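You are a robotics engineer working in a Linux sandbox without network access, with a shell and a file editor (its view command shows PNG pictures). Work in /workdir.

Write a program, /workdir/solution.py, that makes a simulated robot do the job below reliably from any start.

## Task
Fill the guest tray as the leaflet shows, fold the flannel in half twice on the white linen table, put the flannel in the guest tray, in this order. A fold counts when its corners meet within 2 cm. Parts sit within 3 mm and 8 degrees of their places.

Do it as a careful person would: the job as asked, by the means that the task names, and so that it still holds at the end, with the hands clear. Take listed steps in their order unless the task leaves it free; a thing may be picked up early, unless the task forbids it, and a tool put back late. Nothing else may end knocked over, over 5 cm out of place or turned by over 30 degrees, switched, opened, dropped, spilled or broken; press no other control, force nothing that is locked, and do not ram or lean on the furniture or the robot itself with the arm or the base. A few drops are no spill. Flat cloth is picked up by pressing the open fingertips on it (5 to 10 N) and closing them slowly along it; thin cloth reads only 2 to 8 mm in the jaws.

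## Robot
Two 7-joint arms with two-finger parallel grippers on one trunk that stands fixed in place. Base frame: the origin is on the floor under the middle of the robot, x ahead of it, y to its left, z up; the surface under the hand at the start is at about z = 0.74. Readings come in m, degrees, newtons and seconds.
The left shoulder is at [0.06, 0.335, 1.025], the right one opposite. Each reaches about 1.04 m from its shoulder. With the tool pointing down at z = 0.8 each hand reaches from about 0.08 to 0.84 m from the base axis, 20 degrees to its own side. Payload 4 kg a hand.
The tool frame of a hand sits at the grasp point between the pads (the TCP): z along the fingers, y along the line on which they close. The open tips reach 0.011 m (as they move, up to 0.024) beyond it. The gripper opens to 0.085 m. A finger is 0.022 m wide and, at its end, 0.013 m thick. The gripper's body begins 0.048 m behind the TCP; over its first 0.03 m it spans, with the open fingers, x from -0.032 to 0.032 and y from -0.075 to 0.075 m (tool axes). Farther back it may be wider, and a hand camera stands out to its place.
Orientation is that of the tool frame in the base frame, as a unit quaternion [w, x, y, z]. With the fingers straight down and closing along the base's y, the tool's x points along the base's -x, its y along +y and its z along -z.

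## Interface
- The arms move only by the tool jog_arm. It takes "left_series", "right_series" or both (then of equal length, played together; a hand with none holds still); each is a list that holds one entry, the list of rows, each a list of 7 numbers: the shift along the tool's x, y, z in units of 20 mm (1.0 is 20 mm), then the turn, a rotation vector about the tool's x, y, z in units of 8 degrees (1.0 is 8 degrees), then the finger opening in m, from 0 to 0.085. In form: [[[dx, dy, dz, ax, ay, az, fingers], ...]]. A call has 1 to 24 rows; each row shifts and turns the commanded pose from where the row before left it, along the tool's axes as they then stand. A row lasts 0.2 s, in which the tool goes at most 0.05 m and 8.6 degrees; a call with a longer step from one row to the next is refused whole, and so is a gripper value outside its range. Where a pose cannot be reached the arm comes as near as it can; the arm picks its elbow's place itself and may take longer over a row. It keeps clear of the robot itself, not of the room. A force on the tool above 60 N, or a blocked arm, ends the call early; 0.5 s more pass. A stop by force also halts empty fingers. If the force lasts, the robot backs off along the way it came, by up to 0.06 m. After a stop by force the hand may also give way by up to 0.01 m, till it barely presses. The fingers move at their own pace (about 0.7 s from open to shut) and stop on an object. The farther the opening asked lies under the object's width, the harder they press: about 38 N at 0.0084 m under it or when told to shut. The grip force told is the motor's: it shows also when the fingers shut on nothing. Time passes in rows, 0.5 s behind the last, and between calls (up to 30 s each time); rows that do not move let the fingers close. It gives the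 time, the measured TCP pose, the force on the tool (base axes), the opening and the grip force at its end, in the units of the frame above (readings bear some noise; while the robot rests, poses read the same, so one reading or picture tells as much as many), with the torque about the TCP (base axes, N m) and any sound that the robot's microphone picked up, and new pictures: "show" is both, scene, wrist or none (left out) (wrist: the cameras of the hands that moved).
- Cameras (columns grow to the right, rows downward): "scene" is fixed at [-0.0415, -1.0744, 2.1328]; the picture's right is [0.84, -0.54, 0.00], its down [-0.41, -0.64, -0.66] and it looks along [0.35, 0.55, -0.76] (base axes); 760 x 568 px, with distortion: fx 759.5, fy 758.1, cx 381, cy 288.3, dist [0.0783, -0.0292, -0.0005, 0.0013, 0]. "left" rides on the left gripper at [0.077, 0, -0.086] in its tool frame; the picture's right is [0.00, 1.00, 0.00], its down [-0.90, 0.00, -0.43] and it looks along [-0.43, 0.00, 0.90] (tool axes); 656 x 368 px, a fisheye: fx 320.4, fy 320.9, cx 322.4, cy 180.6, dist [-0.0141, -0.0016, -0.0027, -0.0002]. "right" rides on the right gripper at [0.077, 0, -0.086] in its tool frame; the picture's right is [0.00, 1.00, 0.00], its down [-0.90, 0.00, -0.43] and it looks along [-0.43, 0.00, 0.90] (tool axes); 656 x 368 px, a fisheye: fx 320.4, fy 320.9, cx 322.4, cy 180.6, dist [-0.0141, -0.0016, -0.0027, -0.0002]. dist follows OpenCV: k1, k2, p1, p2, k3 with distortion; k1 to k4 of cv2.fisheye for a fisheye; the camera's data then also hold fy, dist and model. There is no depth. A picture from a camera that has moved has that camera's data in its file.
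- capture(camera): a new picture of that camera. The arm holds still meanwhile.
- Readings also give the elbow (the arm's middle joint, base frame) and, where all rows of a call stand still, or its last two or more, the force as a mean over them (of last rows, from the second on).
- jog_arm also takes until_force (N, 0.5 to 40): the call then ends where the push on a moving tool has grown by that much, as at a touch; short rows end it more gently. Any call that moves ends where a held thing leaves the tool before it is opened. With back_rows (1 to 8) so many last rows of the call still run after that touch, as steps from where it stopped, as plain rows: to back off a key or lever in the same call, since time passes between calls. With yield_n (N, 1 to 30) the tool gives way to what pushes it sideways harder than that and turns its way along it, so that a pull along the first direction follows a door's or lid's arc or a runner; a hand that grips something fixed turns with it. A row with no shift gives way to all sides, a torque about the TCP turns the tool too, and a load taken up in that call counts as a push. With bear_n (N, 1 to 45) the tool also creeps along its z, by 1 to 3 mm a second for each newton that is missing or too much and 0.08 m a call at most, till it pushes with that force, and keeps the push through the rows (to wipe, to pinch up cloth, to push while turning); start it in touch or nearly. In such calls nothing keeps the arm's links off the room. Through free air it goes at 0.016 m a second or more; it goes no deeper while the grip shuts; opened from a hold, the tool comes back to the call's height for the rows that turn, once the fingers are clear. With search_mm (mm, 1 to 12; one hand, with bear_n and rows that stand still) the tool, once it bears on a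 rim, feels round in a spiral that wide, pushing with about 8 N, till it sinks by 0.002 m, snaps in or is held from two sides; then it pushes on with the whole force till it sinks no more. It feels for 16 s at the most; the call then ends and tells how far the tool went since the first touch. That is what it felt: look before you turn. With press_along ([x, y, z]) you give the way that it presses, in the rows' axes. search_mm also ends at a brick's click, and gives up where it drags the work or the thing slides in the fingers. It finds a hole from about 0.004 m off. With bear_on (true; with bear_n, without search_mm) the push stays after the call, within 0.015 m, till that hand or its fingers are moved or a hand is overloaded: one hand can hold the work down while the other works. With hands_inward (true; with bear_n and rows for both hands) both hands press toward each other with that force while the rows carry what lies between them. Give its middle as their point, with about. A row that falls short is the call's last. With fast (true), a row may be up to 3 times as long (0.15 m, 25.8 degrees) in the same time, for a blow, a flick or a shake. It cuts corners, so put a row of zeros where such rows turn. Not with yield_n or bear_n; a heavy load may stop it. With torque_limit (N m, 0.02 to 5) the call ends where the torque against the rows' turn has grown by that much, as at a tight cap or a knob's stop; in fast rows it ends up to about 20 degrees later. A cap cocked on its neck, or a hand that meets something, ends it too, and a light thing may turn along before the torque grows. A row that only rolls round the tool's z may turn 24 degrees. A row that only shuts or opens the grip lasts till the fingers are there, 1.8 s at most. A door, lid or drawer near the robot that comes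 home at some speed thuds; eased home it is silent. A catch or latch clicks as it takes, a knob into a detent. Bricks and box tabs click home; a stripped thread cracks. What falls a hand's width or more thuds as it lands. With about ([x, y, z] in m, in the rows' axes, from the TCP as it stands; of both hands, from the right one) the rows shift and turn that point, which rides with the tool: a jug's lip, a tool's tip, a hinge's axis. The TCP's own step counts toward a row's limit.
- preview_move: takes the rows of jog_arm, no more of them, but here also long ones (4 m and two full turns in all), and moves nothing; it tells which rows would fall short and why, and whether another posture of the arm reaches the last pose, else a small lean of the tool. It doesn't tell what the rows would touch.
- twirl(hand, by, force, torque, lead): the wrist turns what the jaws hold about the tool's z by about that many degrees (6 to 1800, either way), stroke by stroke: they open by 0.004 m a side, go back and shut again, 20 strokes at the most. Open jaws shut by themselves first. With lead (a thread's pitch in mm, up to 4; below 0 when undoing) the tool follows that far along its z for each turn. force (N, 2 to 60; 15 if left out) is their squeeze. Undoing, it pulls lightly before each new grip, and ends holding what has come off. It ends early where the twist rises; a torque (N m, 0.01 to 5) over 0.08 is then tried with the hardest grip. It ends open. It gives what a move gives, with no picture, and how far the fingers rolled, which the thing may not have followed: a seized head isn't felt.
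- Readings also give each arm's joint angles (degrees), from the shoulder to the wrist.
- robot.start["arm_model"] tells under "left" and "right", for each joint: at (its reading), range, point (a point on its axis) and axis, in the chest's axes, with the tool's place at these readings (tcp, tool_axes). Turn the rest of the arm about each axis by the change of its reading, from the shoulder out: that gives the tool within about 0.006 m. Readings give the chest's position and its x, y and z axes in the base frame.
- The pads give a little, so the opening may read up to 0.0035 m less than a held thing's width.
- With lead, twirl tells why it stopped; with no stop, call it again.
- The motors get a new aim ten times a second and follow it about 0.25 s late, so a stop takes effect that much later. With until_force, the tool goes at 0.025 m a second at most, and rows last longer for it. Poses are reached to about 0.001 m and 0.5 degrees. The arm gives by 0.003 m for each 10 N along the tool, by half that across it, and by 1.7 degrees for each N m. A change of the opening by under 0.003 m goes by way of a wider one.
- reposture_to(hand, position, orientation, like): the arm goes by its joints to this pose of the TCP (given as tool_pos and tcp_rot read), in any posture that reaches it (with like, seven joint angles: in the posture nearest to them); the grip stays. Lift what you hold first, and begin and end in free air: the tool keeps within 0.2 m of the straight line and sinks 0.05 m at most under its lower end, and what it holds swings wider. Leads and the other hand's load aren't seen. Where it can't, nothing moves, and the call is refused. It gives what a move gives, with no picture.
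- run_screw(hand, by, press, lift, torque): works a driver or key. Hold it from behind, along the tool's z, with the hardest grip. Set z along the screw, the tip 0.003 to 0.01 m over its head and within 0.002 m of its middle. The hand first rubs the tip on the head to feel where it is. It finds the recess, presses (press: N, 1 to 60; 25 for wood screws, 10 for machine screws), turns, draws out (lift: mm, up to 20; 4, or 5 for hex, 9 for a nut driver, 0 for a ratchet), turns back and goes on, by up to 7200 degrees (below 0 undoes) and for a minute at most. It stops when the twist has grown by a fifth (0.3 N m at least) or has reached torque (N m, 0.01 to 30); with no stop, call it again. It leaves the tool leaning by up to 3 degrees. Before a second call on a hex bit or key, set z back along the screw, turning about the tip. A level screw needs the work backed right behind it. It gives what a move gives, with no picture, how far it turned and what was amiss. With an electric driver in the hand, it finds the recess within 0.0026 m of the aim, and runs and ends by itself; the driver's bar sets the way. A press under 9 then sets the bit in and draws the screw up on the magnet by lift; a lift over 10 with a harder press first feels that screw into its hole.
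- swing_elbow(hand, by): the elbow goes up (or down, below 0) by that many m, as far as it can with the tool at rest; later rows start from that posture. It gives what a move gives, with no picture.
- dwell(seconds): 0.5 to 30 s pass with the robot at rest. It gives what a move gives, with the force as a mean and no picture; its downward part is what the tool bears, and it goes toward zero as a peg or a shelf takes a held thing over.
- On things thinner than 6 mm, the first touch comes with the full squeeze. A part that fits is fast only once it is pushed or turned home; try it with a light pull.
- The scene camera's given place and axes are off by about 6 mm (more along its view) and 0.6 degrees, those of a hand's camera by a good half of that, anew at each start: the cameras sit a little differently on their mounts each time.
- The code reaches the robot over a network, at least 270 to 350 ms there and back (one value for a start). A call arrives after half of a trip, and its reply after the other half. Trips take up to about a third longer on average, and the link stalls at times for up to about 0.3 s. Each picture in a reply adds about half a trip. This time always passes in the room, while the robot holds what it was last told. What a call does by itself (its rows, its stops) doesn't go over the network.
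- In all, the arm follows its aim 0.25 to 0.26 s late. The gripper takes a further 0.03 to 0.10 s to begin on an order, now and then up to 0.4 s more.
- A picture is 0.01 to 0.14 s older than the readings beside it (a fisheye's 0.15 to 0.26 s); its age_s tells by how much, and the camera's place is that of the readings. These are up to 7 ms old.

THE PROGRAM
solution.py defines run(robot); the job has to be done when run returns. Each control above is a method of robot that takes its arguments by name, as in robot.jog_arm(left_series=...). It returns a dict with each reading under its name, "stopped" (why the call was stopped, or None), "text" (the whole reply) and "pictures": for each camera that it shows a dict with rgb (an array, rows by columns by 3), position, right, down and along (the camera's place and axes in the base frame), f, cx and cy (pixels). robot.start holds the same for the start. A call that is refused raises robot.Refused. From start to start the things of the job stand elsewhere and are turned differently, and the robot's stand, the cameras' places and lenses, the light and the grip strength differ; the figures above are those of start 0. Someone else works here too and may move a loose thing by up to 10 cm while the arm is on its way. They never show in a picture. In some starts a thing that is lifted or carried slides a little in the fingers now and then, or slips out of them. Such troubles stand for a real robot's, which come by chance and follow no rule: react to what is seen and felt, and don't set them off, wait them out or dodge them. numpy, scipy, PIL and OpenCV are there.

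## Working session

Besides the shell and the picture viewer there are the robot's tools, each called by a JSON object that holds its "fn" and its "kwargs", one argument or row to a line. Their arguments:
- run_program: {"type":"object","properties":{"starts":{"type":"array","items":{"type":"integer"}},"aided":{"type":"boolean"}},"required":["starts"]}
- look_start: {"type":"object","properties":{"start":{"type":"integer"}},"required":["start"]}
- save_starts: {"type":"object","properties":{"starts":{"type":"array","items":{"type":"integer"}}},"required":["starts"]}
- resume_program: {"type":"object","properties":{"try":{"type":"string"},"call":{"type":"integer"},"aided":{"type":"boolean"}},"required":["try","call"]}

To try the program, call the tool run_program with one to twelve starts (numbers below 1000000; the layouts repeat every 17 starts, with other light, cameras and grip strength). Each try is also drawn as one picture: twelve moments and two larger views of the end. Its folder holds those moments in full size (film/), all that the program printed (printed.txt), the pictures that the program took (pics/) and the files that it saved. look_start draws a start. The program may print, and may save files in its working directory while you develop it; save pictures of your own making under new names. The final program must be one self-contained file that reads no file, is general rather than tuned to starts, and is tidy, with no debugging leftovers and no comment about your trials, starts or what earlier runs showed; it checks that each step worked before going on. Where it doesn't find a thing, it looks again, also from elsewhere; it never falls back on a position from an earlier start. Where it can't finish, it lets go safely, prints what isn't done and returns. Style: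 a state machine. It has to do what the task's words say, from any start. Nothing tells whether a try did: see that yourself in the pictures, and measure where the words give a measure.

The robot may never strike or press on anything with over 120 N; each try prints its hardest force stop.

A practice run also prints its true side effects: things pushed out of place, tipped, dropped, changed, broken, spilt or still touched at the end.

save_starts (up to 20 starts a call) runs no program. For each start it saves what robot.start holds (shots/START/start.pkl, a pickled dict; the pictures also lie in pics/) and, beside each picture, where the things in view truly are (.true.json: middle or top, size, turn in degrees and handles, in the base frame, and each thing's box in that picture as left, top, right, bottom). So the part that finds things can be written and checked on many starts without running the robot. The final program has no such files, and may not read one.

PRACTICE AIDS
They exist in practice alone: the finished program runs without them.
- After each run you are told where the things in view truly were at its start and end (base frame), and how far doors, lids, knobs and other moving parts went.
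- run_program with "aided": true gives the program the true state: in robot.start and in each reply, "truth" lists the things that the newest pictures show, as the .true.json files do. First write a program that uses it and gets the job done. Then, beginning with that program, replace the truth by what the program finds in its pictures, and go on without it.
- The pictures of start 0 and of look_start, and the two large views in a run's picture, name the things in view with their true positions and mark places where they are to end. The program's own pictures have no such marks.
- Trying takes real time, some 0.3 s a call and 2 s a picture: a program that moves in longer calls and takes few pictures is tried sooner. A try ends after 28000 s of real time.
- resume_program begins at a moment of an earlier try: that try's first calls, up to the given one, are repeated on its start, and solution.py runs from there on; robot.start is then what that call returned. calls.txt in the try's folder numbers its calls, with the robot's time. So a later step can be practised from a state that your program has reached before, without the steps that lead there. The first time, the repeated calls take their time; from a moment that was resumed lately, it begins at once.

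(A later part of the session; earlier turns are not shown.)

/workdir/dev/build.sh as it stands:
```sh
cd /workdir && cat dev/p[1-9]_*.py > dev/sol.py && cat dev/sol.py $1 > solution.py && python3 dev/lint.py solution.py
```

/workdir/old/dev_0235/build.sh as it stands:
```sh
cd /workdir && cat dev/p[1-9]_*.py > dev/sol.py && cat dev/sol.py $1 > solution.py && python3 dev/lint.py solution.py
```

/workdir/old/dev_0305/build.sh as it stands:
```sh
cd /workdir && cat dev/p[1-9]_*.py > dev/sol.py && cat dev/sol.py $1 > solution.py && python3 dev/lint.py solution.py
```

```bash
cd /workdir; cat dev/p9_flannel.py
```

```text
# The first fold's arc (share of the way, height), and how much shorter its way is than the flannel is long.
ONTO_HEM = ((0.08, 0.036), (0.25, 0.07), (0.5, 0.085), (0.75, 0.072), (0.9, 0.044))
HEM_LOSS = 0.061
# Ways for one hand with the flannel: the fingertips' distance from where the way is counted, their height
# and the opening.  They count from the strip's end that stays, and from the middle of the tray's compartment.
ONTO_END = ((-0.205, 0.032, 0), (-0.188, 0.061, 0), (-0.16, 0.08, 0), (-0.133, 0.086, 0),
            (-0.104, 0.082, 0), (-0.074, 0.064, 0), (-0.058, 0.041, 0), (-0.052, 0.022, 0))
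OFF_END = ((-0.048, 0.022, 0.02), (-0.04, 0.022, 0.04), (-0.032, 0.022, 0.06), (-0.022, 0.022, 0.085),
           (0.05, 0.026, 0.085), (0.05, 0.07, 0.085))
OVER_WALL = ((-0.19, 0.026, 0), (-0.17, 0.042, 0), (-0.14, 0.054, 0), (-0.08, 0.054, 0))
INTO_TRAY = ((-0.04, 0.046, 0), (0.0, 0.039, 0), (0.046, 0.034, 0),
             (0.046, 0.034, 0.035), (0.056, 0.034, 0.05), (0.072, 0.05, 0.06), (0.072, 0.11, 0.06))
RUN_UP = 0.162                # the crease lies this far from the compartment's middle when it is taken up
HANGING = 0.36                # from this height of the fingertips the flannel hangs free
CAUGHT = 0.0012               # shut fingers that stand wider than this have flannel between them
# In the second fold the inner layer comes out longer than the outer one.  To share that out, the first fold
# lays its hem a little to the left, and the second one stops short; both go by the side of the tray.
SHEAR = {1: 0.007, -1: -0.013}
SHORT = {1: 0.002, -1: 0.017}
MEETING = 0.019               # the corners of a good fold lie nearer together than this


class Folding(Looking):
    """The steps that spread the flannel, fold it and put it into the tray."""

    quad, folds, refolds, holders = None, 0, 0, ()
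    hanging = drawn = stowed = False
    areas = ()                # the shares of its full size that the flannel had before the last spreads
    side = 1                  # 1 if the flannel is folded to the left of the tray, -1 if to its right

    def look_across(self, target):
        """A view from each side of the target, as far as the hands get there."""
        goals = {}
        for hand, side in SIDE.items():
            options = {(turn, slant): gaze(target - 0.03 * heading((turn - 90) * side), (turn - 90) * side, 0.4, slant)
                       for turn in (0, 15, 30, 45) for slant in (20, 30, 40, 50)}
            best = options[min(options, key=lambda key: strain(hand, options[key]) + sum(key) / 40)]
            goals[hand] = best if np.isfinite(strain(hand, best)) else PARK[hand]
        return self.look_from(goals)

    def see_flannel(self):
        """Looks at the flannel, again if it lay off the middle of the pictures, and all over if it is gone."""
        scene, height = self.scene, LAYER * (2 if self.folds else 1)
        for _ in range(4):
            if scene.flannel is not None:
                target = on_table(scene.flannel.mean(0))
                views = self.look_down(target, 0.28) if self.folds == 2 else self.look_across(target)
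                if scene.find_flannel(views, height + TRAY_FLOOR * scene.over_tray(target)):
                    if np.linalg.norm(scene.flannel.mean(0) - target[:2]) < (0.025 if self.folds == 2 else 0.05):
                        return
                    continue
            if not any(scene.find_flannel(self.overlook(outlooks), height) for outlooks in OVERVIEW):
                break
        raise Setback("the flannel is not in sight")

    def corners_apart(self, side):
        """How far the corners that are to meet on the left (1) or right (-1) lie apart, going by a look from beyond them.

        After the second fold the lowest corner may be hidden: its layer is as long as the top one leaves of the hem.
        """
        corners, floor = self.quad.corners, TRAY_FLOOR * self.scene.over_tray(on_table(self.quad.centre))
        corner, out = corners[3 if side > 0 else 2], side * unit(corners[3] - corners[2])
        far, height = -side * leftward(out), floor + STACK * self.folds / 2
        view, = self.look_down(on_table(corner - 0.02 * (out + far), height), 0.26, -16 * out - 13 * far)
        steps, longest = np.maximum(layer_steps(view, corner, (out, far), height) - SHADOW, 0.0), self.quad.sides[2]
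        lowest = FLANNEL - CREASE - (longest - steps[0])
        return max(np.linalg.norm(steps), longest - lowest if self.folds == 2 else 0.0)

    def neat(self, leeway):
        """Whether the outline has the shape that the folds should give it, and the corners meet."""
        sides = (1, -1) if self.folds == 1 else (self.side,)
        return self.quad.shows(self.folds, 2 * leeway) and all(self.corners_apart(side) < MEETING + leeway for side in sides)

    def assess(self):
        """Picks the step that the flannel's shape and place call for."""
        self.see_flannel()
        self.quad = Quad(self.scene.flannel)
        if self.quad.shows(0):
            self.folds = 0
            return State.FOLD_ONCE
        if not self.folds:
            return State.SPREAD
        inside = self.folds == 2 and self.scene.in_compartment(self.scene.flannel)
        if not self.neat(0.001 * inside + 0.0004 * self.refolds):
            return State.UNFOLD
        if self.folds == 1:
            return State.FOLD_AGAIN
        if inside:
            self.stowed = True
            return State.INSPECT
        return State.STOW if self.lined_up() else State.SLIDE

    # Taking and carrying a hem -----------------------------------------------

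    def press_on(self, hand, first):
        """Lowers the fingertips onto the flannel, as in the pose `first`, and tells by how much they stand over that."""
        self.arms.touch(hand, first.raised(TABLE - 0.02 - first((0, 0, tip_reach(0.0)))[2]), 2.5)
        return self.arms.tool(hand).p[2] - first.p[2]

    def rub(self, hand, way, force, **options):
        """Goes along a way with the fingertips pressed on the flannel."""
        height, tool = self.press_on(hand, way[0][0]), self.arms.tool(hand)
        self.arms.move({hand: [(tool, way[0][1])] + [(pose.raised(height), opening) for pose, opening in way]},
                       bear_n=force, press_along=(-tool.R[2]).tolist(), **options)

    def approach(self, ways):
        """Brings the hands over the starts of their ways."""
        for idle in SIDE.keys() - ways.keys():
            self.park(idle)
        opening = max(way[0][1] for way in ways.values())
        self.arms.travel({hand: way[0][0].raised(0.07) for hand, way in ways.items()}, opening=opening)
        self.arms.move({hand: [way[0][0].raised(0.04)] for hand, way in ways.items()})

    def pinch(self, ways, force):
        """Presses each hand's open fingertips on the flannel and closes them slowly along its way."""
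        self.approach(ways)
        self.holders = tuple(ways)
        for hand, way in ways.items():
            self.rub(hand, way, force, still=3)
            if self.arms.gap(hand) < CAUGHT:
                raise Setback("the fingers did not catch the flannel")

    def plan_hem(self, corners, pinch):
        """The price, the hands' ways and the azimuth into the flannel for taking a hem by its corners."""
        across, clutter = unit(corners["left"] - corners["right"]), self.scene.clutter()
        ahead = -leftward(across)
        spots = {hand: hem_spot(self.scene.flannel, corner, -SIDE[hand] * across, ahead, pinch.bite) for hand, corner in corners.items()}
        width, price, ways = np.linalg.norm(spots["left"] - spots["right"]), 0.0, {}
        for hand, spot in spots.items():
            stance = hem_stance(hand, spot + (pinch.bite - pinch.opening / 2) * ahead, 0.0, azimuth(ahead), width, clutter, [0])
            ways[hand] = pinching(pinch, spot, azimuth(ahead), -90 * SIDE[hand], stance.tilt)
            price += stance.price
        return price, ways, azimuth(ahead)

    def fingertips(self, hand):
        return self.arms.tool(hand)((0, 0, tip_reach(0.0)))

    def held_hem(self):
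        """The middle and the width of what is held."""
        first, last = (self.fingertips(self.holders[index])[:2] for index in (0, -1))
        return (first + last) / 2, np.linalg.norm(first - last)

    def carry_hem(self, way, width, inward=0.0, **options):
        """Moves the held hem along waypoints: its middle, its height and perhaps the opening."""
        clutter, across = self.scene.clutter(), heading(inward + 90)[:2] * width / 2
        self.arms.move({hand: [(hem_stance(hand, middle + SIDE[hand] * across, height, inward, width or np.inf, clutter).tool,
                                *(opening or [0.0])) for middle, height, *opening in way]
                        for hand in self.holders}, **options)

    def drop_hem(self, middle, width, inward=0.0):
        """Lets the hem spring out flat: the leading fingers open, then the trailing ones follow them, rising."""
        way = [(0.4 * opening, 0.016, opening) for opening in (0.01, 0.02, 0.04, 0.06)] + [(0.06, 0.03, 0.06), (0.06, 0.07, 0.06)]
        self.carry_hem([(middle + on * heading(inward)[:2], *rest) for on, *rest in way], width, inward, step=0.01)

    def free_hands(self):
        """Opens the hands and lifts them; if the flannel hangs from them, it is first brought back onto the table."""
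        arms = self.arms
        self.holders = tuple(hand for hand in self.holders if arms.gap(hand) > CAUGHT and not arms.opening[hand])
        for hand in set(SIDE) - set(self.holders):
            self.withdraw(hand)
        if self.hanging and self.holders:
            try:
                self.draw_over_edge()
            except Setback:
                shift = on_table((self.scene.edge + 0.3, 0), 0.1) - self.fingertips(self.holders[0])
                arms.follow({hand: [arms.tool(hand).shifted(shift * [1, 0, 1])] for hand in self.holders})
        for hand in self.holders:
            self.withdraw(hand)
        self.holders, self.hanging = (), False

    # Spreading ---------------------------------------------------------------

    def work_site(self):
        """The y at which to spread the flannel: beside the tray, where the hands get to most easily."""
        scene, clutter, width = self.scene, self.scene.clutter(), FLANNEL - 2 * HEM_INSET
        tray = scene.tray(TRAY_BODY)
        beside = tray[tray[:, 0] < scene.edge + 0.38, 1]

        def price(y):
            start = np.array([scene.edge + 0.25, y - np.sign(y) * FLANNEL / 2])
            return (sum(hem_stance(hand, (scene.edge + x, y + side * width / 2), 0.015, 0, width, clutter).price
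                        for hand, side in SIDE.items() for x in (0.05, 0.2, 0.34))
                    + 2 * self.plan_fold(start, start + [0, np.sign(y) * FLANNEL])[0])

        return min((limit + side * (FLANNEL / 2 + gap) for limit, side in ((beside.max(), 1), (beside.min(), -1))
                    for gap in (0.05, 0.07, 0.09, 0.11)), key=price)

    def lift_hem(self, inward):
        middle, width = self.held_hem()
        self.folds, self.refolds = 0, self.refolds + bool(self.folds)
        self.carry_hem([(middle, 0.03), (middle - [0.02, 0], 0.1)], width, inward, step=0.02)
        self.hanging = True

    def draw_over_edge(self):
        """Hangs the flannel in front of the table, stretches its hem if both hands hold it, and draws it over the edge."""
        arms, edge = self.arms, self.scene.edge
        middle, width = self.held_hem()
        high, low = np.array([edge + 0.03, middle[1]]), np.array([edge - 0.035, self.work_site()])
        self.scene.flannel = np.array([low + [0.2, 0]])
        rising = max(0.22, self.fingertips(self.holders[0])[2] - TABLE)
        self.carry_hem([((middle + high) / 2, rising), (high, HANGING), (low + [0.03, 0], HANGING), (low, 0.3)], width, step=0.03)
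        if width:
            wide = FLANNEL - 2 * HEM_INSET + 0.006
            arms.follow({hand: [arms.tool(hand).shifted((0, side * (wide - width) / 2, 0))] for hand, side in SIDE.items()},
                        step=0.003, until_force=2)
            if min(map(arms.gap, SIDE)) < CAUGHT:
                raise Setback("the hem has left the fingers")
            width = self.held_hem()[1] - 0.006
        end = low + [0.335 if width else 0.39, 0]
        self.carry_hem([(low, 0.065), (low + [0.055, 0], 0.034), (low + [0.2, 0], 0.024), (end, 0.016)], width, step=0.025)
        self.hanging, self.drawn = False, True
        self.drop_hem(end, width)

    def spread(self):
        """Lays the flannel out flat by the side that looks most like a hem, unless that has stopped helping."""
        area = cv2.contourArea(self.scene.flannel.astype(np.float32)) / FLANNEL ** 2
        stuck = len(self.areas) > 1 and abs(area - self.areas[-2]) < 0.025 and area < 0.92
        self.areas += (area,)
        pinch = PLEAT if self.drawn and area < 0.75 else HEM
        plans = [(doubt, *self.plan_hem(corners, pinch)) for doubt, corners in likely_hems(self.scene.flannel)]
        _, price, ways, inward = min(plans, key=lambda plan: plan[0] + plan[1] / 10)
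        if stuck or not np.isfinite(price):
            return State.UNFOLD
        self.pinch(ways, pinch.force)
        self.lift_hem(inward)
        self.draw_over_edge()
        return State.ASSESS

    def unfold(self):
        """Takes the top layer near its far corner with one hand, so that the flannel falls open, and lays it out."""
        far = sorted(self.quad.corners[2:], key=lambda corner: -abs(corner[1] - self.scene.tray.p[1]))
        pinch = PLEATS[self.setbacks[State.UNFOLD] % len(PLEATS)]
        spot = within(self.scene.flannel, far[0] + 0.04 * unit(far[1] - far[0]), 0.015 + pinch.opening / 2 + FINGER)
        stances = {hand: hem_stance(hand, spot, 0.0, 0, np.inf, self.scene.clutter(), [0]) for hand in SIDE}
        hand = min(SIDE, key=lambda hand: stances[hand].price + stances[hand].tilt / 10)
        edge = spot - [pinch.bite - pinch.opening / 2, 0]
        self.pinch({hand: pinching(pinch, edge, 0, -90 * SIDE[hand], stances[hand].tilt)}, pinch.force)
        self.lift_hem(0)
        self.draw_over_edge()
        self.areas = ()
        return State.ASSESS

    # Folding -----------------------------------------------------------------

    def fold_once(self):
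        """Lays the near hem onto the far one."""
        near_left, near_right, far_right, far_left = self.quad.corners
        price, ways, _ = self.plan_hem({"left": near_left, "right": near_right}, HEM)
        if not np.isfinite(price) or abs(self.quad.centre[1] - self.work_site()) > 0.06 or abs(self.quad.yaw) > 15:
            return State.SPREAD
        self.pinch(ways, HEM.force)
        self.side = 1 if self.quad.centre[1] > self.scene.tray.p[1] else -1
        (near, width), ahead = self.held_hem(), leftward(far_right - far_left)
        way = (far_left + far_right - near_left - near_right) / 2 - HEM_LOSS * ahead + SHEAR[self.side] * leftward(ahead)
        inward = azimuth(ahead)
        self.carry_hem([(near + share * way, height) for share, height in ONTO_HEM], width, inward, step=0.02)
        self.carry_hem([(near + way, 0.016)], width, inward, step=0.01)
        self.folds = 1
        self.drop_hem(near + way, width, inward)
        return State.ASSESS

    def strip_ends(self):
        """The middles of the outline's side next to the tray and of the opposite one."""
        corners = self.quad.corners
        return sorted((corners[[0, 3]].mean(0), corners[[1, 2]].mean(0)), key=lambda end: self.side * end[1])

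    def plan_fold(self, start, end):
        """The price, hand and ways for laying the strip's end at `start` onto that at `end`."""
        clutter, towards, options = self.scene.clutter(), azimuth(end - start), []
        for hand, tilt in product(SIDE, (0, 15)):
            ways = [pinching(END, start, towards, away(towards), tilt)]
            ways += [drawing(way, end, towards, away(towards), tilt) for way in (ONTO_END, OFF_END)]
            options.append((tilt / 15 + way_price(hand, ways[0], clutter) + way_price(hand, ways[2], clutter), hand, ways))
        return min(options, key=first_of)

    def fold_again(self):
        """Lays the strip's end that is next to the tray onto its other end.

        Fingers that have ridden up onto the lower layer hold less of the end, and take it a little farther.
        """
        start, end = self.strip_ends()
        along = unit(end - start)
        _, hand, (pinch, *ways) = self.plan_fold(start, end - SHORT[self.side] * along + [0.003, 0])
        self.pinch({hand: pinch}, END.force)
        ridden = self.fingertips(hand)[2] - PAD_HALF * abs(self.arms.tool(hand).R[2, 0]) > TABLE + 1.6 * LAYER
        over, off = ([(pose.shifted(0.008 * ridden * np.r_[along, 0]), opening) for pose, opening in way] for way in ways)
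        self.arms.move({hand: over}, step=0.02)
        self.scene.flannel, self.folds = np.array([end + (start - end) / 4]), 2
        self.arms.move({hand: off}, step=0.01)
        return State.ASSESS

    # Putting it into the tray ------------------------------------------------

    def across_tray(self):
        """The azimuth that leads from the flannel's side square into the tray."""
        return self.scene.tray.yaw - 90 * np.sign(self.scene.tray.inverse()(on_table(self.quad.centre))[1])

    def lined_up(self):
        """Whether the folded flannel lies so that a straight tow takes it into the compartment."""
        crease, ends = self.strip_ends()
        way = self.scene.tray(COMPARTMENT)[:2] - crease
        return (abs(np.linalg.norm(way) - RUN_UP) < 0.012 and abs(wrap(azimuth(way) - azimuth(crease - ends))) < 7
                and abs(wrap(azimuth(way) - self.across_tray())) < 20)

    def plan_stow(self, crease, towards):
        """The price, hand and ways for taking the flannel by its crease, which faces `towards`, and towing it in."""
        middle, clutter, options = self.scene.tray(COMPARTMENT)[:2], self.scene.clutter(), []
        entry = azimuth(middle - crease)
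        for hand, tilt in product(SIDE, (0, 10)):
            pinch = pinching(BACK, crease, towards + 180, away(towards + 180), tilt)
            over = [(pose.raised(FLANNEL / 4 * heading(tilt)[1]), 0.0) for pose, _ in drawing(OVER_WALL, middle, entry, away(entry), tilt, 0)]
            price = (tilt / 10 + SIDE[hand] * heading(entry)[1] / 4 + way_price(hand, pinch, clutter)
                     + max(strain(hand, pose) for pose, _ in over))
            for lean in (0, -10, -20, -30):
                into = drawing(INTO_TRAY, middle, entry, away(entry), tilt, lean)
                options.append((price - lean / 20 + way_price(hand, into, clutter), hand, (pinch, over, into)))
        return min(options, key=first_of)

    def berth(self):
        """Where the folded flannel's middle is to be slid, and the azimuth that its crease is to face."""
        scene, (crease, ends) = self.scene, self.strip_ends()
        middle, length = scene.tray(COMPARTMENT)[:2], np.linalg.norm(crease - ends)
        if scene.in_compartment([self.quad.centre]):
            return middle, azimuth(crease - ends) + wrap(scene.tray.yaw - azimuth(crease - ends), 90)

        def place(turn):
            return middle - (RUN_UP + length / 2) * heading(self.across_tray() + turn)[:2], self.across_tray() + turn

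        def price(turn):
            centre, towards = place(turn)
            return (abs(turn) / 5 + max(0.0, scene.edge + 0.115 - centre[0]) / 0.005
                    + self.plan_stow(centre + length / 2 * heading(towards)[:2], towards)[0])

        return place(min(range(-15, 16, 5), key=price))

    def slide(self):
        """Presses on the folded flannel and slides it in front of the compartment or, once in there, to its middle."""
        self.see_tray()
        (crease, ends), clutter, goal = self.strip_ends(), self.scene.clutter(), self.berth()
        ways = {(hand, tilt): [(leaning(xy, 0.0, towards, 0, away(goal[1]), tilt), 0.06)
                               for xy, towards in ((self.quad.centre, azimuth(crease - ends)), goal)]
                for hand, tilt in product(SIDE, (0, 10, 20))}
        hand, tilt = min(ways, key=lambda key: key[1] / 10 + way_price(key[0], ways[key], clutter))
        self.approach({hand: ways[hand, tilt]})
        self.rub(hand, ways[hand, tilt], 4, step=0.01, still=2)
        self.scene.flannel = np.array([goal[0]])
        self.arms.move({hand: [self.arms.tool(hand).raised(0.06)]})
        return State.ASSESS

    def stow(self):
        """Takes the folded flannel by its crease and tows it over the tray's wall into the compartment."""
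        arms, (crease, ends) = self.arms, self.strip_ends()
        _, hand, (pinch, over, into) = self.plan_stow(crease, azimuth(crease - ends))
        self.pinch({hand: pinch}, BACK.force)
        if not arms.follow({hand: over}, step=0.012, until_force=2):
            arms.move({hand: [arms.tool(hand).raised(0.025), over[-1][0].raised(0.025)]}, step=0.012)
        self.scene.flannel = np.array([self.scene.tray(COMPARTMENT)[:2]])
        arms.move({hand: into}, step=0.012)
        return State.ASSESS


# The states from which a stage of the job is taken up anew after a setback, and how often states may come round.
RESUMES = {State.SURVEY: State.SURVEY, State.SEARCH: State.SEARCH, State.INSPECT: State.SEARCH, State.ASSESS: State.ASSESS}
LIMITS = {State.SURVEY: 3, State.SEARCH: 14, State.CHOOSE: 40, State.ASSESS: 140, State.LET_GO: 40}


class Job(Filling, Folding):
    """The state machine: each state is a method that gives the next state or raises a Setback.

    A picture in which no shape can be fitted (a ValueError) counts as a setback too.
    """

    resume = State.SURVEY

    def __init__(self, robot):
        super().__init__(robot)
        self.visits, self.setbacks = Counter(), Counter()

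    def run(self, state=State.SURVEY):
        while state is not State.DONE:
            self.visits[state] += 1
            self.resume = RESUMES.get(state, self.resume)
            if self.visits[state] > LIMITS.get(state, np.inf):
                state = State.FINISH
            try:
                state = getattr(self, state.name.lower())()
            except (Setback, ValueError) as setback:
                print(f"{state.name}: {setback}")
                self.setbacks[state] += 1
                state = {State.PLACE: State.PUT_BACK, State.FINISH: State.DONE}.get(state, State.LET_GO)

    def inspect(self):
        """Looks whether the parts that were put into the tray are still in their places."""
        scene = self.scene
        views = self.look_round(scene.tray((0.09, 0.0, 0.03)))
        scene.check_tray(views)
        for part in scene.parts.values():
            if scene.seated(part) and not scene.covered(part) and not scene.check_part(views, part):
                part.pose = None
        if scene.waiting():
            return State.CHOOSE if all(part.pose for part in scene.waiting()) else State.SEARCH
        scene.filled = True
        return State.FINISH if self.stowed else State.ASSESS

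    def let_go(self):
        self.free_hands()
        return self.resume

    def finish(self):
        """Tells what is not done, lets go and takes the hands clear."""
        undone = [f"the {part.name} is not in its place" for part in self.scene.waiting()]
        undone += ["the flannel is not folded twice"] * (self.folds < 2) + ["the flannel is not in the tray"] * (not self.stowed)
        print("Not done: " + "; ".join(undone) if undone else "The job is done.")
        self.free_hands()
        for hand in SIDE:
            self.park(hand)
        return State.DONE


def run(robot):
    Job(robot).run()
```

```bash
cd /workdir; S="332 336 338 339 294 297 299 301 303"; python3 dev/face_show.py 066 5 fartray $S; cat runs/066_start339/printed.txt | head -60; grep -n -i "stopped\|force stop" runs/066_start339/texts.txt | head
```

```text
869:stopped in row 1 (right hand): the force on the tool passed its limit at 60 N (the readings are from after the stop); the commanded pose is now the measured one
1262:stopped in row 5 (right hand): the force on the tool changed by as much as was asked; the commanded pose now lies on the row's line, as far along as the tool got
1309:stopped in row 6 (left hand): the force on the tool changed by as much as was asked; the commanded pose now lies on the row's line, as far along as the tool got
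1426:stopped in row 6 (left hand): the force on the tool changed by as much as was asked; the commanded pose now lies on the row's line, as far along as the tool got
1685:stopped in row 6 (left hand): the force on the tool changed by as much as was asked; the commanded pose now lies on the row's line, as far along as the tool got
1732:stopped in row 5 (right hand): the force on the tool changed by as much as was asked; the commanded pose now lies on the row's line, as far along as the tool got
2012:stopped in row 6 (right hand): the force on the tool changed by as much as was asked; the commanded pose now lies on the row's line, as far along as the tool got
2331:stopped in row 5 (right hand): the force on the tool changed by as much as was asked; the commanded pose now lies on the row's line, as far along as the tool got
2514:stopped in row 5 (right hand): the force on the tool changed by as much as was asked; the commanded pose now lies on the row's line, as far along as the tool got
2561:stopped in row 2 (right hand): the force on the tool changed by as much as was asked; the commanded pose now lies on the row's line, as far along as the tool got
```

View /workdir/tmp/a.png

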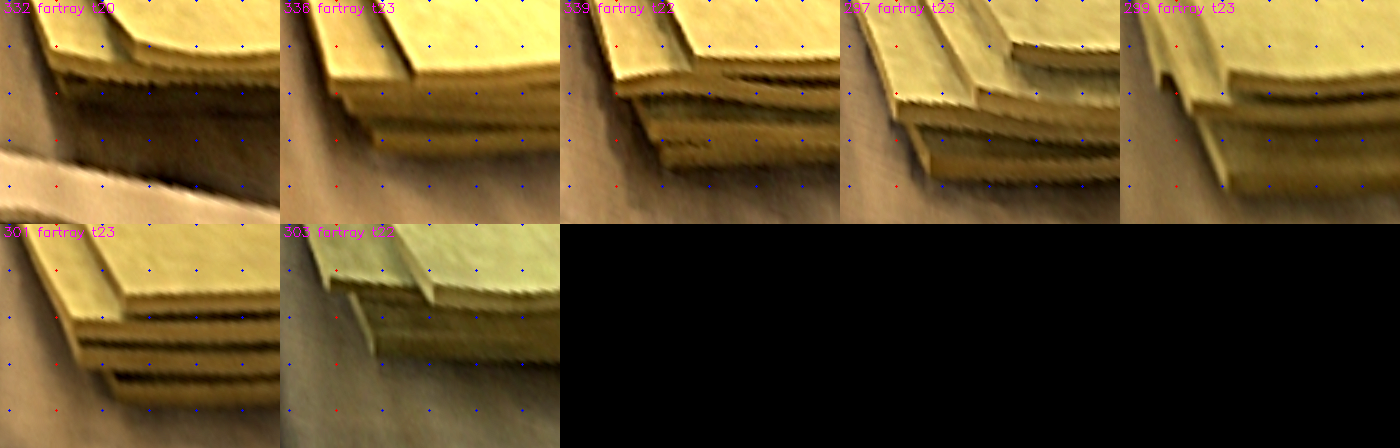

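```bash
cd /workdir; sed -n 840,880p runs/066_start339/texts.txt | cut -c1-220; head -60 runs/066_start339/log.txt | cut -c1-200; cat tmp/exp.py; cat dev/x_try.py
```

```text
right_joint angles: [-6.3, 35.5, 7.5, 123.5, -12.3, 21.8, 23.8]
right_elbow: [0.3027, -0.3626, 1.3669]
right joints allow a turn about the tool's z of: [260.0, -230.0]
chest position: [-0.0, 0.0002, 1.0249]
chest axes: [[1.0, 0.0, 0.0], [0.0, 1.0, -0.0001], [0.0, 0.0001, 1.0]]
--- 39
t: 116.6
left_tool_pos: [0.4189, 0.4999, 1.0208]
left_tcp_rot: [0.001, 1.0, 0.002, -0.001]
left_contact_force: [-0.6, 0.4, 0.6]
left_mean force: [-0.06, 0.09, 0.0]
left_wrist_torque: [-0.03, -0.01, -0.03]
left_finger_gap: 0.0853
left_gripper_force: 0.0
left_joint angles: [-20.8, 13.8, 6.0, 95.4, -1.6, 71.0, 27.0]
left_elbow: [0.152, 0.3708, 1.4333]
right_tool_pos: [0.4143, -0.3982, 0.7778]
right_tcp_rot: [-0.009, 1.0, -0.001, 0.004]
right_contact_force: [0.2, 0.0, 0.8]
right_mean force: [-0.88, 4.74, 17.57]
right_wrist_torque: [0.0, -0.03, -0.02]
right_finger_gap: 0.0
right_gripper_force: 30.9
right_joint angles: [-6.7, 33.6, 7.2, 122.8, -12.3, 24.1, 23.9]
right_elbow: [0.2882, -0.366, 1.3729]
right joints allow a turn about the tool's z of: [260.0, -230.0]
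chest position: [-0.0001, 0.0001, 1.0249]
chest axes: [[1.0, 0.0, 0.0001], [0.0, 1.0, 0.0], [-0.0001, 0.0, 1.0]]
stops so far: 1, the hardest at 60 N
stopped in row 1 (right hand): the force on the tool passed its limit at 60 N (the readings are from after the stop); the commanded pose is now the measured one
--- 40
t: 119.6
left_tool_pos: [0.4191, 0.4998, 1.0207]
left_tcp_rot: [0.001, 1.0, 0.002, -0.001]
left_contact_force: [-0.7, 0.4, 0.1]
left_wrist_torque: [0.0, 0.0, 0.02]
left_finger_gap: 0.0853
left_gripper_force: 0.0
left_joint angles: [-20.8, 13.8, 6.0, 95.4, -1.6, 71.1, 27.0]
left_elbow: [0.1507, 0.3706, 1.4342]
right_tool_pos: [0.3594, -0.7815, 0.8898]
   0.0 SURVEY call 0
   4.3 view 0 right call 1
   4.3 view 1 left call 1
   8.7 view 2 right call 2
   8.7 view 3 left call 2
   8.7   fit find_tray tray [0, 1, 2, 3] share 0.61 n 814 d [-1.9 -0.3 0.0] [0.0 0.0 1.5]
  18.4 view 4 left call 4
  21.8 view 5 left call 5
  25.2 view 6 left call 6
  33.7 view 7 right call 8
  36.9 view 8 right call 9
  41.0 view 9 right call 10
  45.6 view 10 right call 11
  45.6   fit survey tray [0, 1, 2, 3, 4, 5, 6, 7, 8, 9, 10] share 0.97 n 3321 d [1.7 -0.2 0.0] [0.0 0.0 0.1]
  53.3   call 14  r [503.3 -331.1 788.1] F[-1.0, 0.2, 8.4] T[-0.04, 0.03, -0.03] gap 66.0
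  99.7   call 32  r [773.4 -279.3 886.9] F[-0.1, -0.4, -0.5] T[-0.04, -0.02, -0.01] gap 85.2
 115.1   call 38  r [410.0 -400.3 764.5] F[0.3, -0.7, 2.4] T[0.13, 0.01, 0.01] gap 85.8
 116.6   call 39 the force on the tool passed r [414.3 -398.2 777.8] F[0.2, 0.0, 0.8] T[0.0, -0.03, -0.02] gap 0.0
 147.1 ASSESS call 51
 155.9 view 11 left call 53
 155.9 view 12 right call 53
 155.9   quad 0 [516.9 405.5] [272.6 208.9 203.0 138.0] yaw -27.0 blunt 0 ragged 25.3 area 0.47 SPREAD
 155.9 SPREAD call 53
 163.6   call 56 the force on the tool change r [416.2 322.1 765.8] F[-0.3, -0.3, 2.1] T[-0.02, -0.04, 0.01] gap 45.0
 167.6   call 57  r [433.5 314.2 767.7] F[-2.0, 1.5, 7.1] T[-0.01, -0.05, 0.0] gap 4.6
 167.6   pinch right gap 4.6 tip [439.3 320.9 745.4]
 170.4   call 58 the force on the tool change l [500.7 518.3 764.5] F[-0.5, 0.2, 2.3] T[0.0, -0.03, 0.02] gap 45.4
 174.5   call 59  l [518.8 511.2 767.4] F[-0.8, 0.5, 8.3] T[0.04, 0.04, 0.02] gap 3.6
 174.5   pinch left gap 3.6 tip [520.3 508.5 743.6]
 189.6   call 63 the force on the tool change l [293.4 -80.1 1062.6] F[-0.2, -0.8, 0.2] T[-0.02, -0.01, -0.07] gap 3.6 r [291.3 -319.7 1062.2] F[0.6, 1.8, -0.7] T[-0.03, 0.02, -0.09] gap 4.1
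 196.4   call 65  l [626.6 -76.7 777.6] F[0.6, -2.1, 1.1] T[-0.01, -0.03, -0.08] gap 3.6 r [627.2 -316.2 777.7] F[0.3, 2.6, 0.2] T[0.08, -0.02, -0.07] gap 4.1
 200.1 ASSESS call 66
 206.7   swing_elbow
 212.2 view 13 left call 71
 212.2 view 14 right call 71
 212.2   quad 0 [534.9 -198.7] [265.7 268.1 256.4 266.7] yaw 0.7 blunt 0 ragged 10.3 area 0.98 FOLD_ONCE
 212.2 FOLD_ONCE call 71
 220.1   call 74 the force on the tool change l [412.5 -77.2 766.1] F[1.2, -0.2, 2.2] T[0.03, -0.03, 0.0] gap 44.5
 224.2   call 75  l [431.2 -78.6 768.2] F[-1.9, 0.8, 8.6] T[-0.01, 0.0, 0.01] gap 3.6
 224.2   pinch left gap 3.6 tip [433.6 -86.9 745.8]
 226.8   call 76 the force on the tool change r [413.5 -321.8 765.0] F[1.0, 0.8, 2.3] T[-0.03, 0.01, 0.02] gap 45.3
 230.9   call 77  r [434.6 -321.3 767.2] F[-3.0, 0.8, 8.0] T[0.01, 0.07, 0.05] gap 5.1
 230.9   pinch right gap 5.1 tip [437.0 -315.0 744.2]
 240.1 ASSESS call 80
 243.2 view 15 left call 81
 243.2 view 16 right call 81
 245.6 view 17 left call 82
 245.6 view 18 right call 82
 254.1 view 19 right call 84
 254.1   steps in1 [13.0 0.0] 10.5
 257.5 view 20 right call 85
 257.5   steps out1 [1.0 1.0] 0.0
 257.5   quad 1 [610.6 -203.3] [268.5 130.9 268.5 133.6] yaw 0.0 blunt 0 ragged 3.7 area 0.50 FOLD_AGAIN
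 257.5 FOLD_AGAIN call 85
 264.8   call 88 the force on the tool change r [612.7 -89.8 761.5] F[-0.7, 0.1, 2.0] T[-0.04, 0.0, -0.03] gap 64.5
 269.8   call 89  r [611.3 -115.7 768.0] F[0.0, 3.4, 9.6] T[-0.03, 0.01, 0.03] gap 10.4
 269.8   pinch right gap 10.4 tip [611.5 -119.9 744.4]
 273.6   call 90  r [612.7 -273.1 782.1] F[-0.2, -0.1, 4.2] T[-0.02, 0.05, 0.02] gap 10.4
 278.1 ASSESS call 91
 280.7 view 21 right call 92
def clear_parts(job, truth):
    arms, edge = job.arms, job.scene.edge
    job.park('left')
    things = [t for t in truth if t['name'] not in ('flannel', 'guest tray', 'white linen table', 'guest tray leaflet') and 'centre' in t]
    for t in sorted(things, key=lambda t: -t['centre'][2]):
        c = np.array(t['centre'])
        if c[0] > edge + .47 or c[1] < -.5: continue
        yaw = wrap(t['yaw'] + (0 if t['size'][0] >= t['size'][1] else 90), 180) if 'soap' in t['name'] else 0
        tool = Pose((c[0], c[1], max(.765, c[2])), pointing(yaw))
        try:
            arms.follow({'right': [(Pose((c[0], c[1], .89), tool.R), WIDE)]}, step=.048)
            arms.follow({'right': [tool]}, step=.04); arms.grip('right', 0.0, still=1)
            arms.follow({'right': [tool.raised(.12), Pose((.36, -.78, .89), tool.R)]}, step=.048); arms.grip('right', WIDE, still=1)
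        except Setback as e: L('clear', e)

def dev_run(job):
    truth = job.arms.robot.start['truth']
    job.survey()
    if job.work_site() < job.scene.tray.p[1]: clear_parts(job, truth)
    if not until(job, State.ASSESS, State.FOLD_ONCE, 8): return
    job.refolds = 50
    s = job.fold_once()
    if not until(job, s, State.FOLD_AGAIN, 5): return
    job.fold_again(); s = job.assess()
    far_peek(job, 'far', job.side, 25)
    if until(job, s if s is not State.UNFOLD else State.ASSESS, State.INSPECT, 7): far_peek(job, 'fartray', job.side, 25)
def counter():
    import fcntl
    with open('/workdir/tmp/variant.txt', 'r+') as f:
        fcntl.flock(f, fcntl.LOCK_EX); n = int(f.read()); f.seek(0); f.write(str(n + 1)); return n
def until(job, state, stop, most=14):
    for _ in range(most):
        if state in (stop, State.DONE): break
        try: state = getattr(job, state.name.lower())()
        except Setback as e: job.free_hands(); state = State.ASSESS
    return state is stop
def side_peek(job, target, facing, tag, slants=(35, 45, 55)):
    opts = [(strain(h, gaze(target, facing + t, .2, s)) + abs(t) / 50 + abs(s - 55) / 30, h, facing + t, s) for h in SIDE for t in (-60, -30, 0, 30, 60) for s in slants]
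    _, h, f, s = min(opts); job.park(OTHER[h]); CUR['state'] = tag
    try: job.look_from({h: gaze(target, f, .2, s)}); REC[-1]['peek'] = target
    except Setback as e: L(tag, e)
def snap(job, tag, *hands):
    job.arms.follow({h: [job.arms.tool(h)] for h in hands}, look=True); CUR['state'] = tag
    return [job.arms.view(h) for h in hands]
def corner_peek(job, tag, side):
    cs = job.quad.corners; a, b = sorted((cs[[0, 3]].mean(0), cs[[1, 2]].mean(0)), key=lambda e: e[1] * side); out = unit(b - a); c = max(cs, key=lambda c: c @ (out + [1, 0]))
    z = TRAY_FLOOR * job.scene.over_tray(on_table(job.quad.centre)) + .007
    opts = [(strain(h, g) + abs(t) / 100, h, g) for h in SIDE for t in (-60, -30, 0, 30, 60) for g in [gaze(on_table(c - .035 * out - [.03, 0], z), azimuth(-out) + t, .19, 22)]]
    _, h, g = min(opts, key=first_of); job.park(OTHER[h]); CUR['state'] = tag
    try: job.look_from({h: g}); REC[-1]['corner'] = (on_table(c, z), out)
    except Setback as e: L(tag, e)
def span_beside(outline, point, along, aside):
    """The outline's extent along a direction, a few centimetres to one side of a point; 0 if it isn't there."""
    on, off = np.array([along, aside]) @ (outline - point).T
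    on = on[(off > 0.02) & (off < 0.045)]
    if len(on) < 20:
        return 0.0
    middle = (on.min() + on.max()) / 2
    return np.median(on[on >= middle]) - np.median(on[on <= middle])


def low_peek(job, tag, side):
    cs = job.quad.corners; a, b = sorted((cs[[0, 3]].mean(0), cs[[1, 2]].mean(0)), key=lambda e: e[1] * side); out = unit(b - a); c = max(cs, key=lambda c: c @ (out + [1, 0]))
    z = TRAY_FLOOR * job.scene.over_tray(on_table(job.quad.centre)) + .007
    opts = [(strain(h, g) + abs(t + 30 * side) / 30 + (60 - s) / 8, h, g) for h in SIDE for t in range(-60, 61, 15) for s in (35, 45, 55, 60) for g in [gaze(on_table(c - .02 * out - [.02, 0], z), azimuth(-out) + t, .22 + (s - 35) / 400, s)]]
    p, h, g = min(opts, key=first_of); job.park(OTHER[h]); CUR['state'] = tag
    try:
        if np.isfinite(p): job.look_from({h: g}); REC[-1]['corner'] = (on_table(c, z), out); job.park(h)
    except Setback as e: L(tag, e)
def far_peek(job, tag, side, turn=0):
    cs = job.quad.corners; a, b = sorted((cs[[0, 3]].mean(0), cs[[1, 2]].mean(0)), key=lambda e: e[1] * side); out = unit(b - a); c = max(cs, key=lambda c: c @ (out + [1, 0]))
    z = TRAY_FLOOR * job.scene.over_tray(on_table(job.quad.centre)); far = -side * leftward(out)
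    def pose(f):
        R = pointing(f, 0); return Pose(on_table(c - .008 * out - .005 * far + .125 * heading(f)[:2], .135 + z) - R @ CAMERA, R)
    want = azimuth(far) + turn * side
    opts = [(strain(h, pose(want + t)) + strain(h, pose(want + t).raised(.15)) + abs(t) / 10, h, pose(want + t)) for h in SIDE for t in range(-30, 31, 10)]
    p, h, g = min(opts, key=first_of); job.park(OTHER[h]); CUR['state'] = tag
    try:
        if np.isfinite(p):
            job.arms.travel({h: g.raised(.12)}, opening=WIDE); job.arms.follow({h: [g]}, look=True); job.arms.view(h); REC[-1]['corner'] = (on_table(c, .007 + z), out); job.arms.follow({h: [g.raised(.15)]})
    except Setback as e: L(tag, e)
```

```bash
cd /workdir; cp -r dev old/dev_0526; sh dev/build.sh; python3 dev/lint.py solution.py u; wc -l solution.py; python3 -m pyflakes solution.py 2>/dev/null | head; grep -n -i "trial\|earlier run\|start [0-9]\|truth\|open(\|pickle\|np.load\|imread\|debug\|TODO" solution.py; grep -n "print(" solution.py; sed -n 1,140p solution.py
```

```text
unused survey; unused search; unused choose; unused put_back; unused assess; unused unfold; unused fold_once; unused fold_again; unused slide; unused stow; unused inspect; unused let_go; unused finish; 2027 solution.py
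1994:                print(f"{state.name}: {setback}")
2019:        print("Not done: " + "; ".join(undone) if undone else "The job is done.")
"""Fills the guest tray, folds the flannel twice and lays it into the tray.

Everything is found anew with the two hand cameras, which are first calibrated on
the tray.  Lengths are in metres and angles in degrees, in the base frame.
"""
from collections import Counter, namedtuple
from dataclasses import dataclass, field
from enum import Enum
from functools import cache, cached_property
from itertools import permutations, product

import cv2
import numpy as np
from scipy.spatial.transform import Rotation

# ---------------------------------------------------------------------------
# Geometry
# ---------------------------------------------------------------------------

TABLE = 0.74
UP = np.array([0.0, 0.0, 1.0])
SIDE = {"left": 1, "right": -1}
OTHER = {"left": "right", "right": "left"}


def rot(axis, degrees):
    c, s = np.cos(np.radians(degrees)), np.sin(np.radians(degrees))
    i, j = {"x": (1, 2), "y": (2, 0), "z": (0, 1)}[axis]
    turn = np.eye(3)
    turn[i, i], turn[i, j], turn[j, i], turn[j, j] = c, -s, s, c
    return turn


def heading(degrees):
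    return np.array([np.cos(np.radians(degrees)), np.sin(np.radians(degrees)), 0.0])


def azimuth(vector):
    return float(np.degrees(np.arctan2(vector[1], vector[0])))


def wrap(degrees, period=360.0):
    return (degrees + period / 2) % period - period / 2


def unit(vector):
    return vector / (np.linalg.norm(vector, axis=-1, keepdims=True) + 1e-12)


def on_table(xy, height=0.0):
    return np.array([xy[0], xy[1], TABLE + height])


class Pose:
    """A rigid placement: position p and rotation matrix R."""

    def __init__(self, p=(0, 0, 0), R=np.eye(3)):
        self.p, self.R = np.array(p, float), R

    def __call__(self, points):
        return np.asarray(points) @ self.R.T + self.p

    def __mul__(self, other):
        return Pose(self(other.p), self.R @ other.R)

    def inverse(self):
        back = np.linalg.inv(self.R)
        return Pose(-back @ self.p, back)

    def shifted(self, shift):
        return Pose(self.p + shift, self.R)

    def raised(self, height):
        return self.shifted(UP * height)

    @property
    def yaw(self):
        return azimuth(self.R[:, 0])

    @property
    def lean(self):
        return float(np.degrees(np.arccos(np.clip(self.R[2, 2], -1, 1))))

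    def angle_to(self, other):
        cosine = (np.trace(self.R.T @ other.R) - 1) / 2
        return float(np.degrees(np.arccos(np.clip(cosine, -1, 1))))


def upright(xy, yaw=0.0, height=0.0):
    return Pose(on_table(xy, height), rot("z", yaw))


def pointing(facing, tilt=0.0, roll=0.0):
    """Tool rotation: fingers down, camera side towards the azimuth `facing`.

    `tilt` swings the fingers towards the camera side, `roll` to the left of it.
    """
    return rot("z", facing) @ rot("x", roll) @ rot("y", -tilt) @ np.diag([1.0, -1.0, -1.0])


# ---------------------------------------------------------------------------
# The things of the job
# ---------------------------------------------------------------------------

# An upright prism over a rounded rectangle; `wall` makes it hollow.
Prism = namedtuple("Prism", "half_x half_y corner top wall", defaults=[0.0])
# Where the pads take a part, in its frame: the height of their lowest corner, the
# place, the azimuths the hand may face (None: any), the width held and a price.
Grip = namedtuple("Grip", "low xy facings width price")
# What shows in pictures: the outline of a solid cloud or else a closed line, and how the
# tones inside it differ from those outside (None: in any way).
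Edge = namedtuple("Edge", "points solid contrast")
BRIGHTER = np.array([1.0, 0.0, 0.0])


def cylinder(radius, top, wall=0.0):
    return Prism(radius, radius, radius, top, wall)


def loop(half_x, half_y, corner, z, spacing=0.003):
    """Evenly spaced points round a rounded rectangle at the height z."""
    turn = np.radians(np.arange(0.5, 360, 1.0))
    rays = np.c_[np.cos(turn), np.sin(turn)]
    line = np.sign(rays) * [half_x - corner, half_y - corner] + corner * rays
    line = np.vstack([line, line[:1]])
    along = np.r_[0, np.cumsum(np.linalg.norm(np.diff(line, axis=0), axis=1))]
    at = np.linspace(0, along[-1], max(16, int(along[-1] / spacing)), endpoint=False)
    return np.c_[np.interp(at, along, line[:, 0]), np.interp(at, along, line[:, 1]), np.full(len(at), z)]


def circle(radius, z):
    return loop(radius, radius, radius, z, 0.002)


def lathe(*profile):
    return np.vstack([circle(radius, z) for radius, z in profile])


def round_rim(outer, inner, z, contrast):
    return [Edge(circle(outer, z), False, contrast), Edge(circle(inner, z), False, -contrast)]
```

```bash
cd /workdir; cp solution.py old/final_A.py; md5sum solution.py
```

```text
e00d36bd94eb9640ad5d6476b79bc035  solution.py
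```

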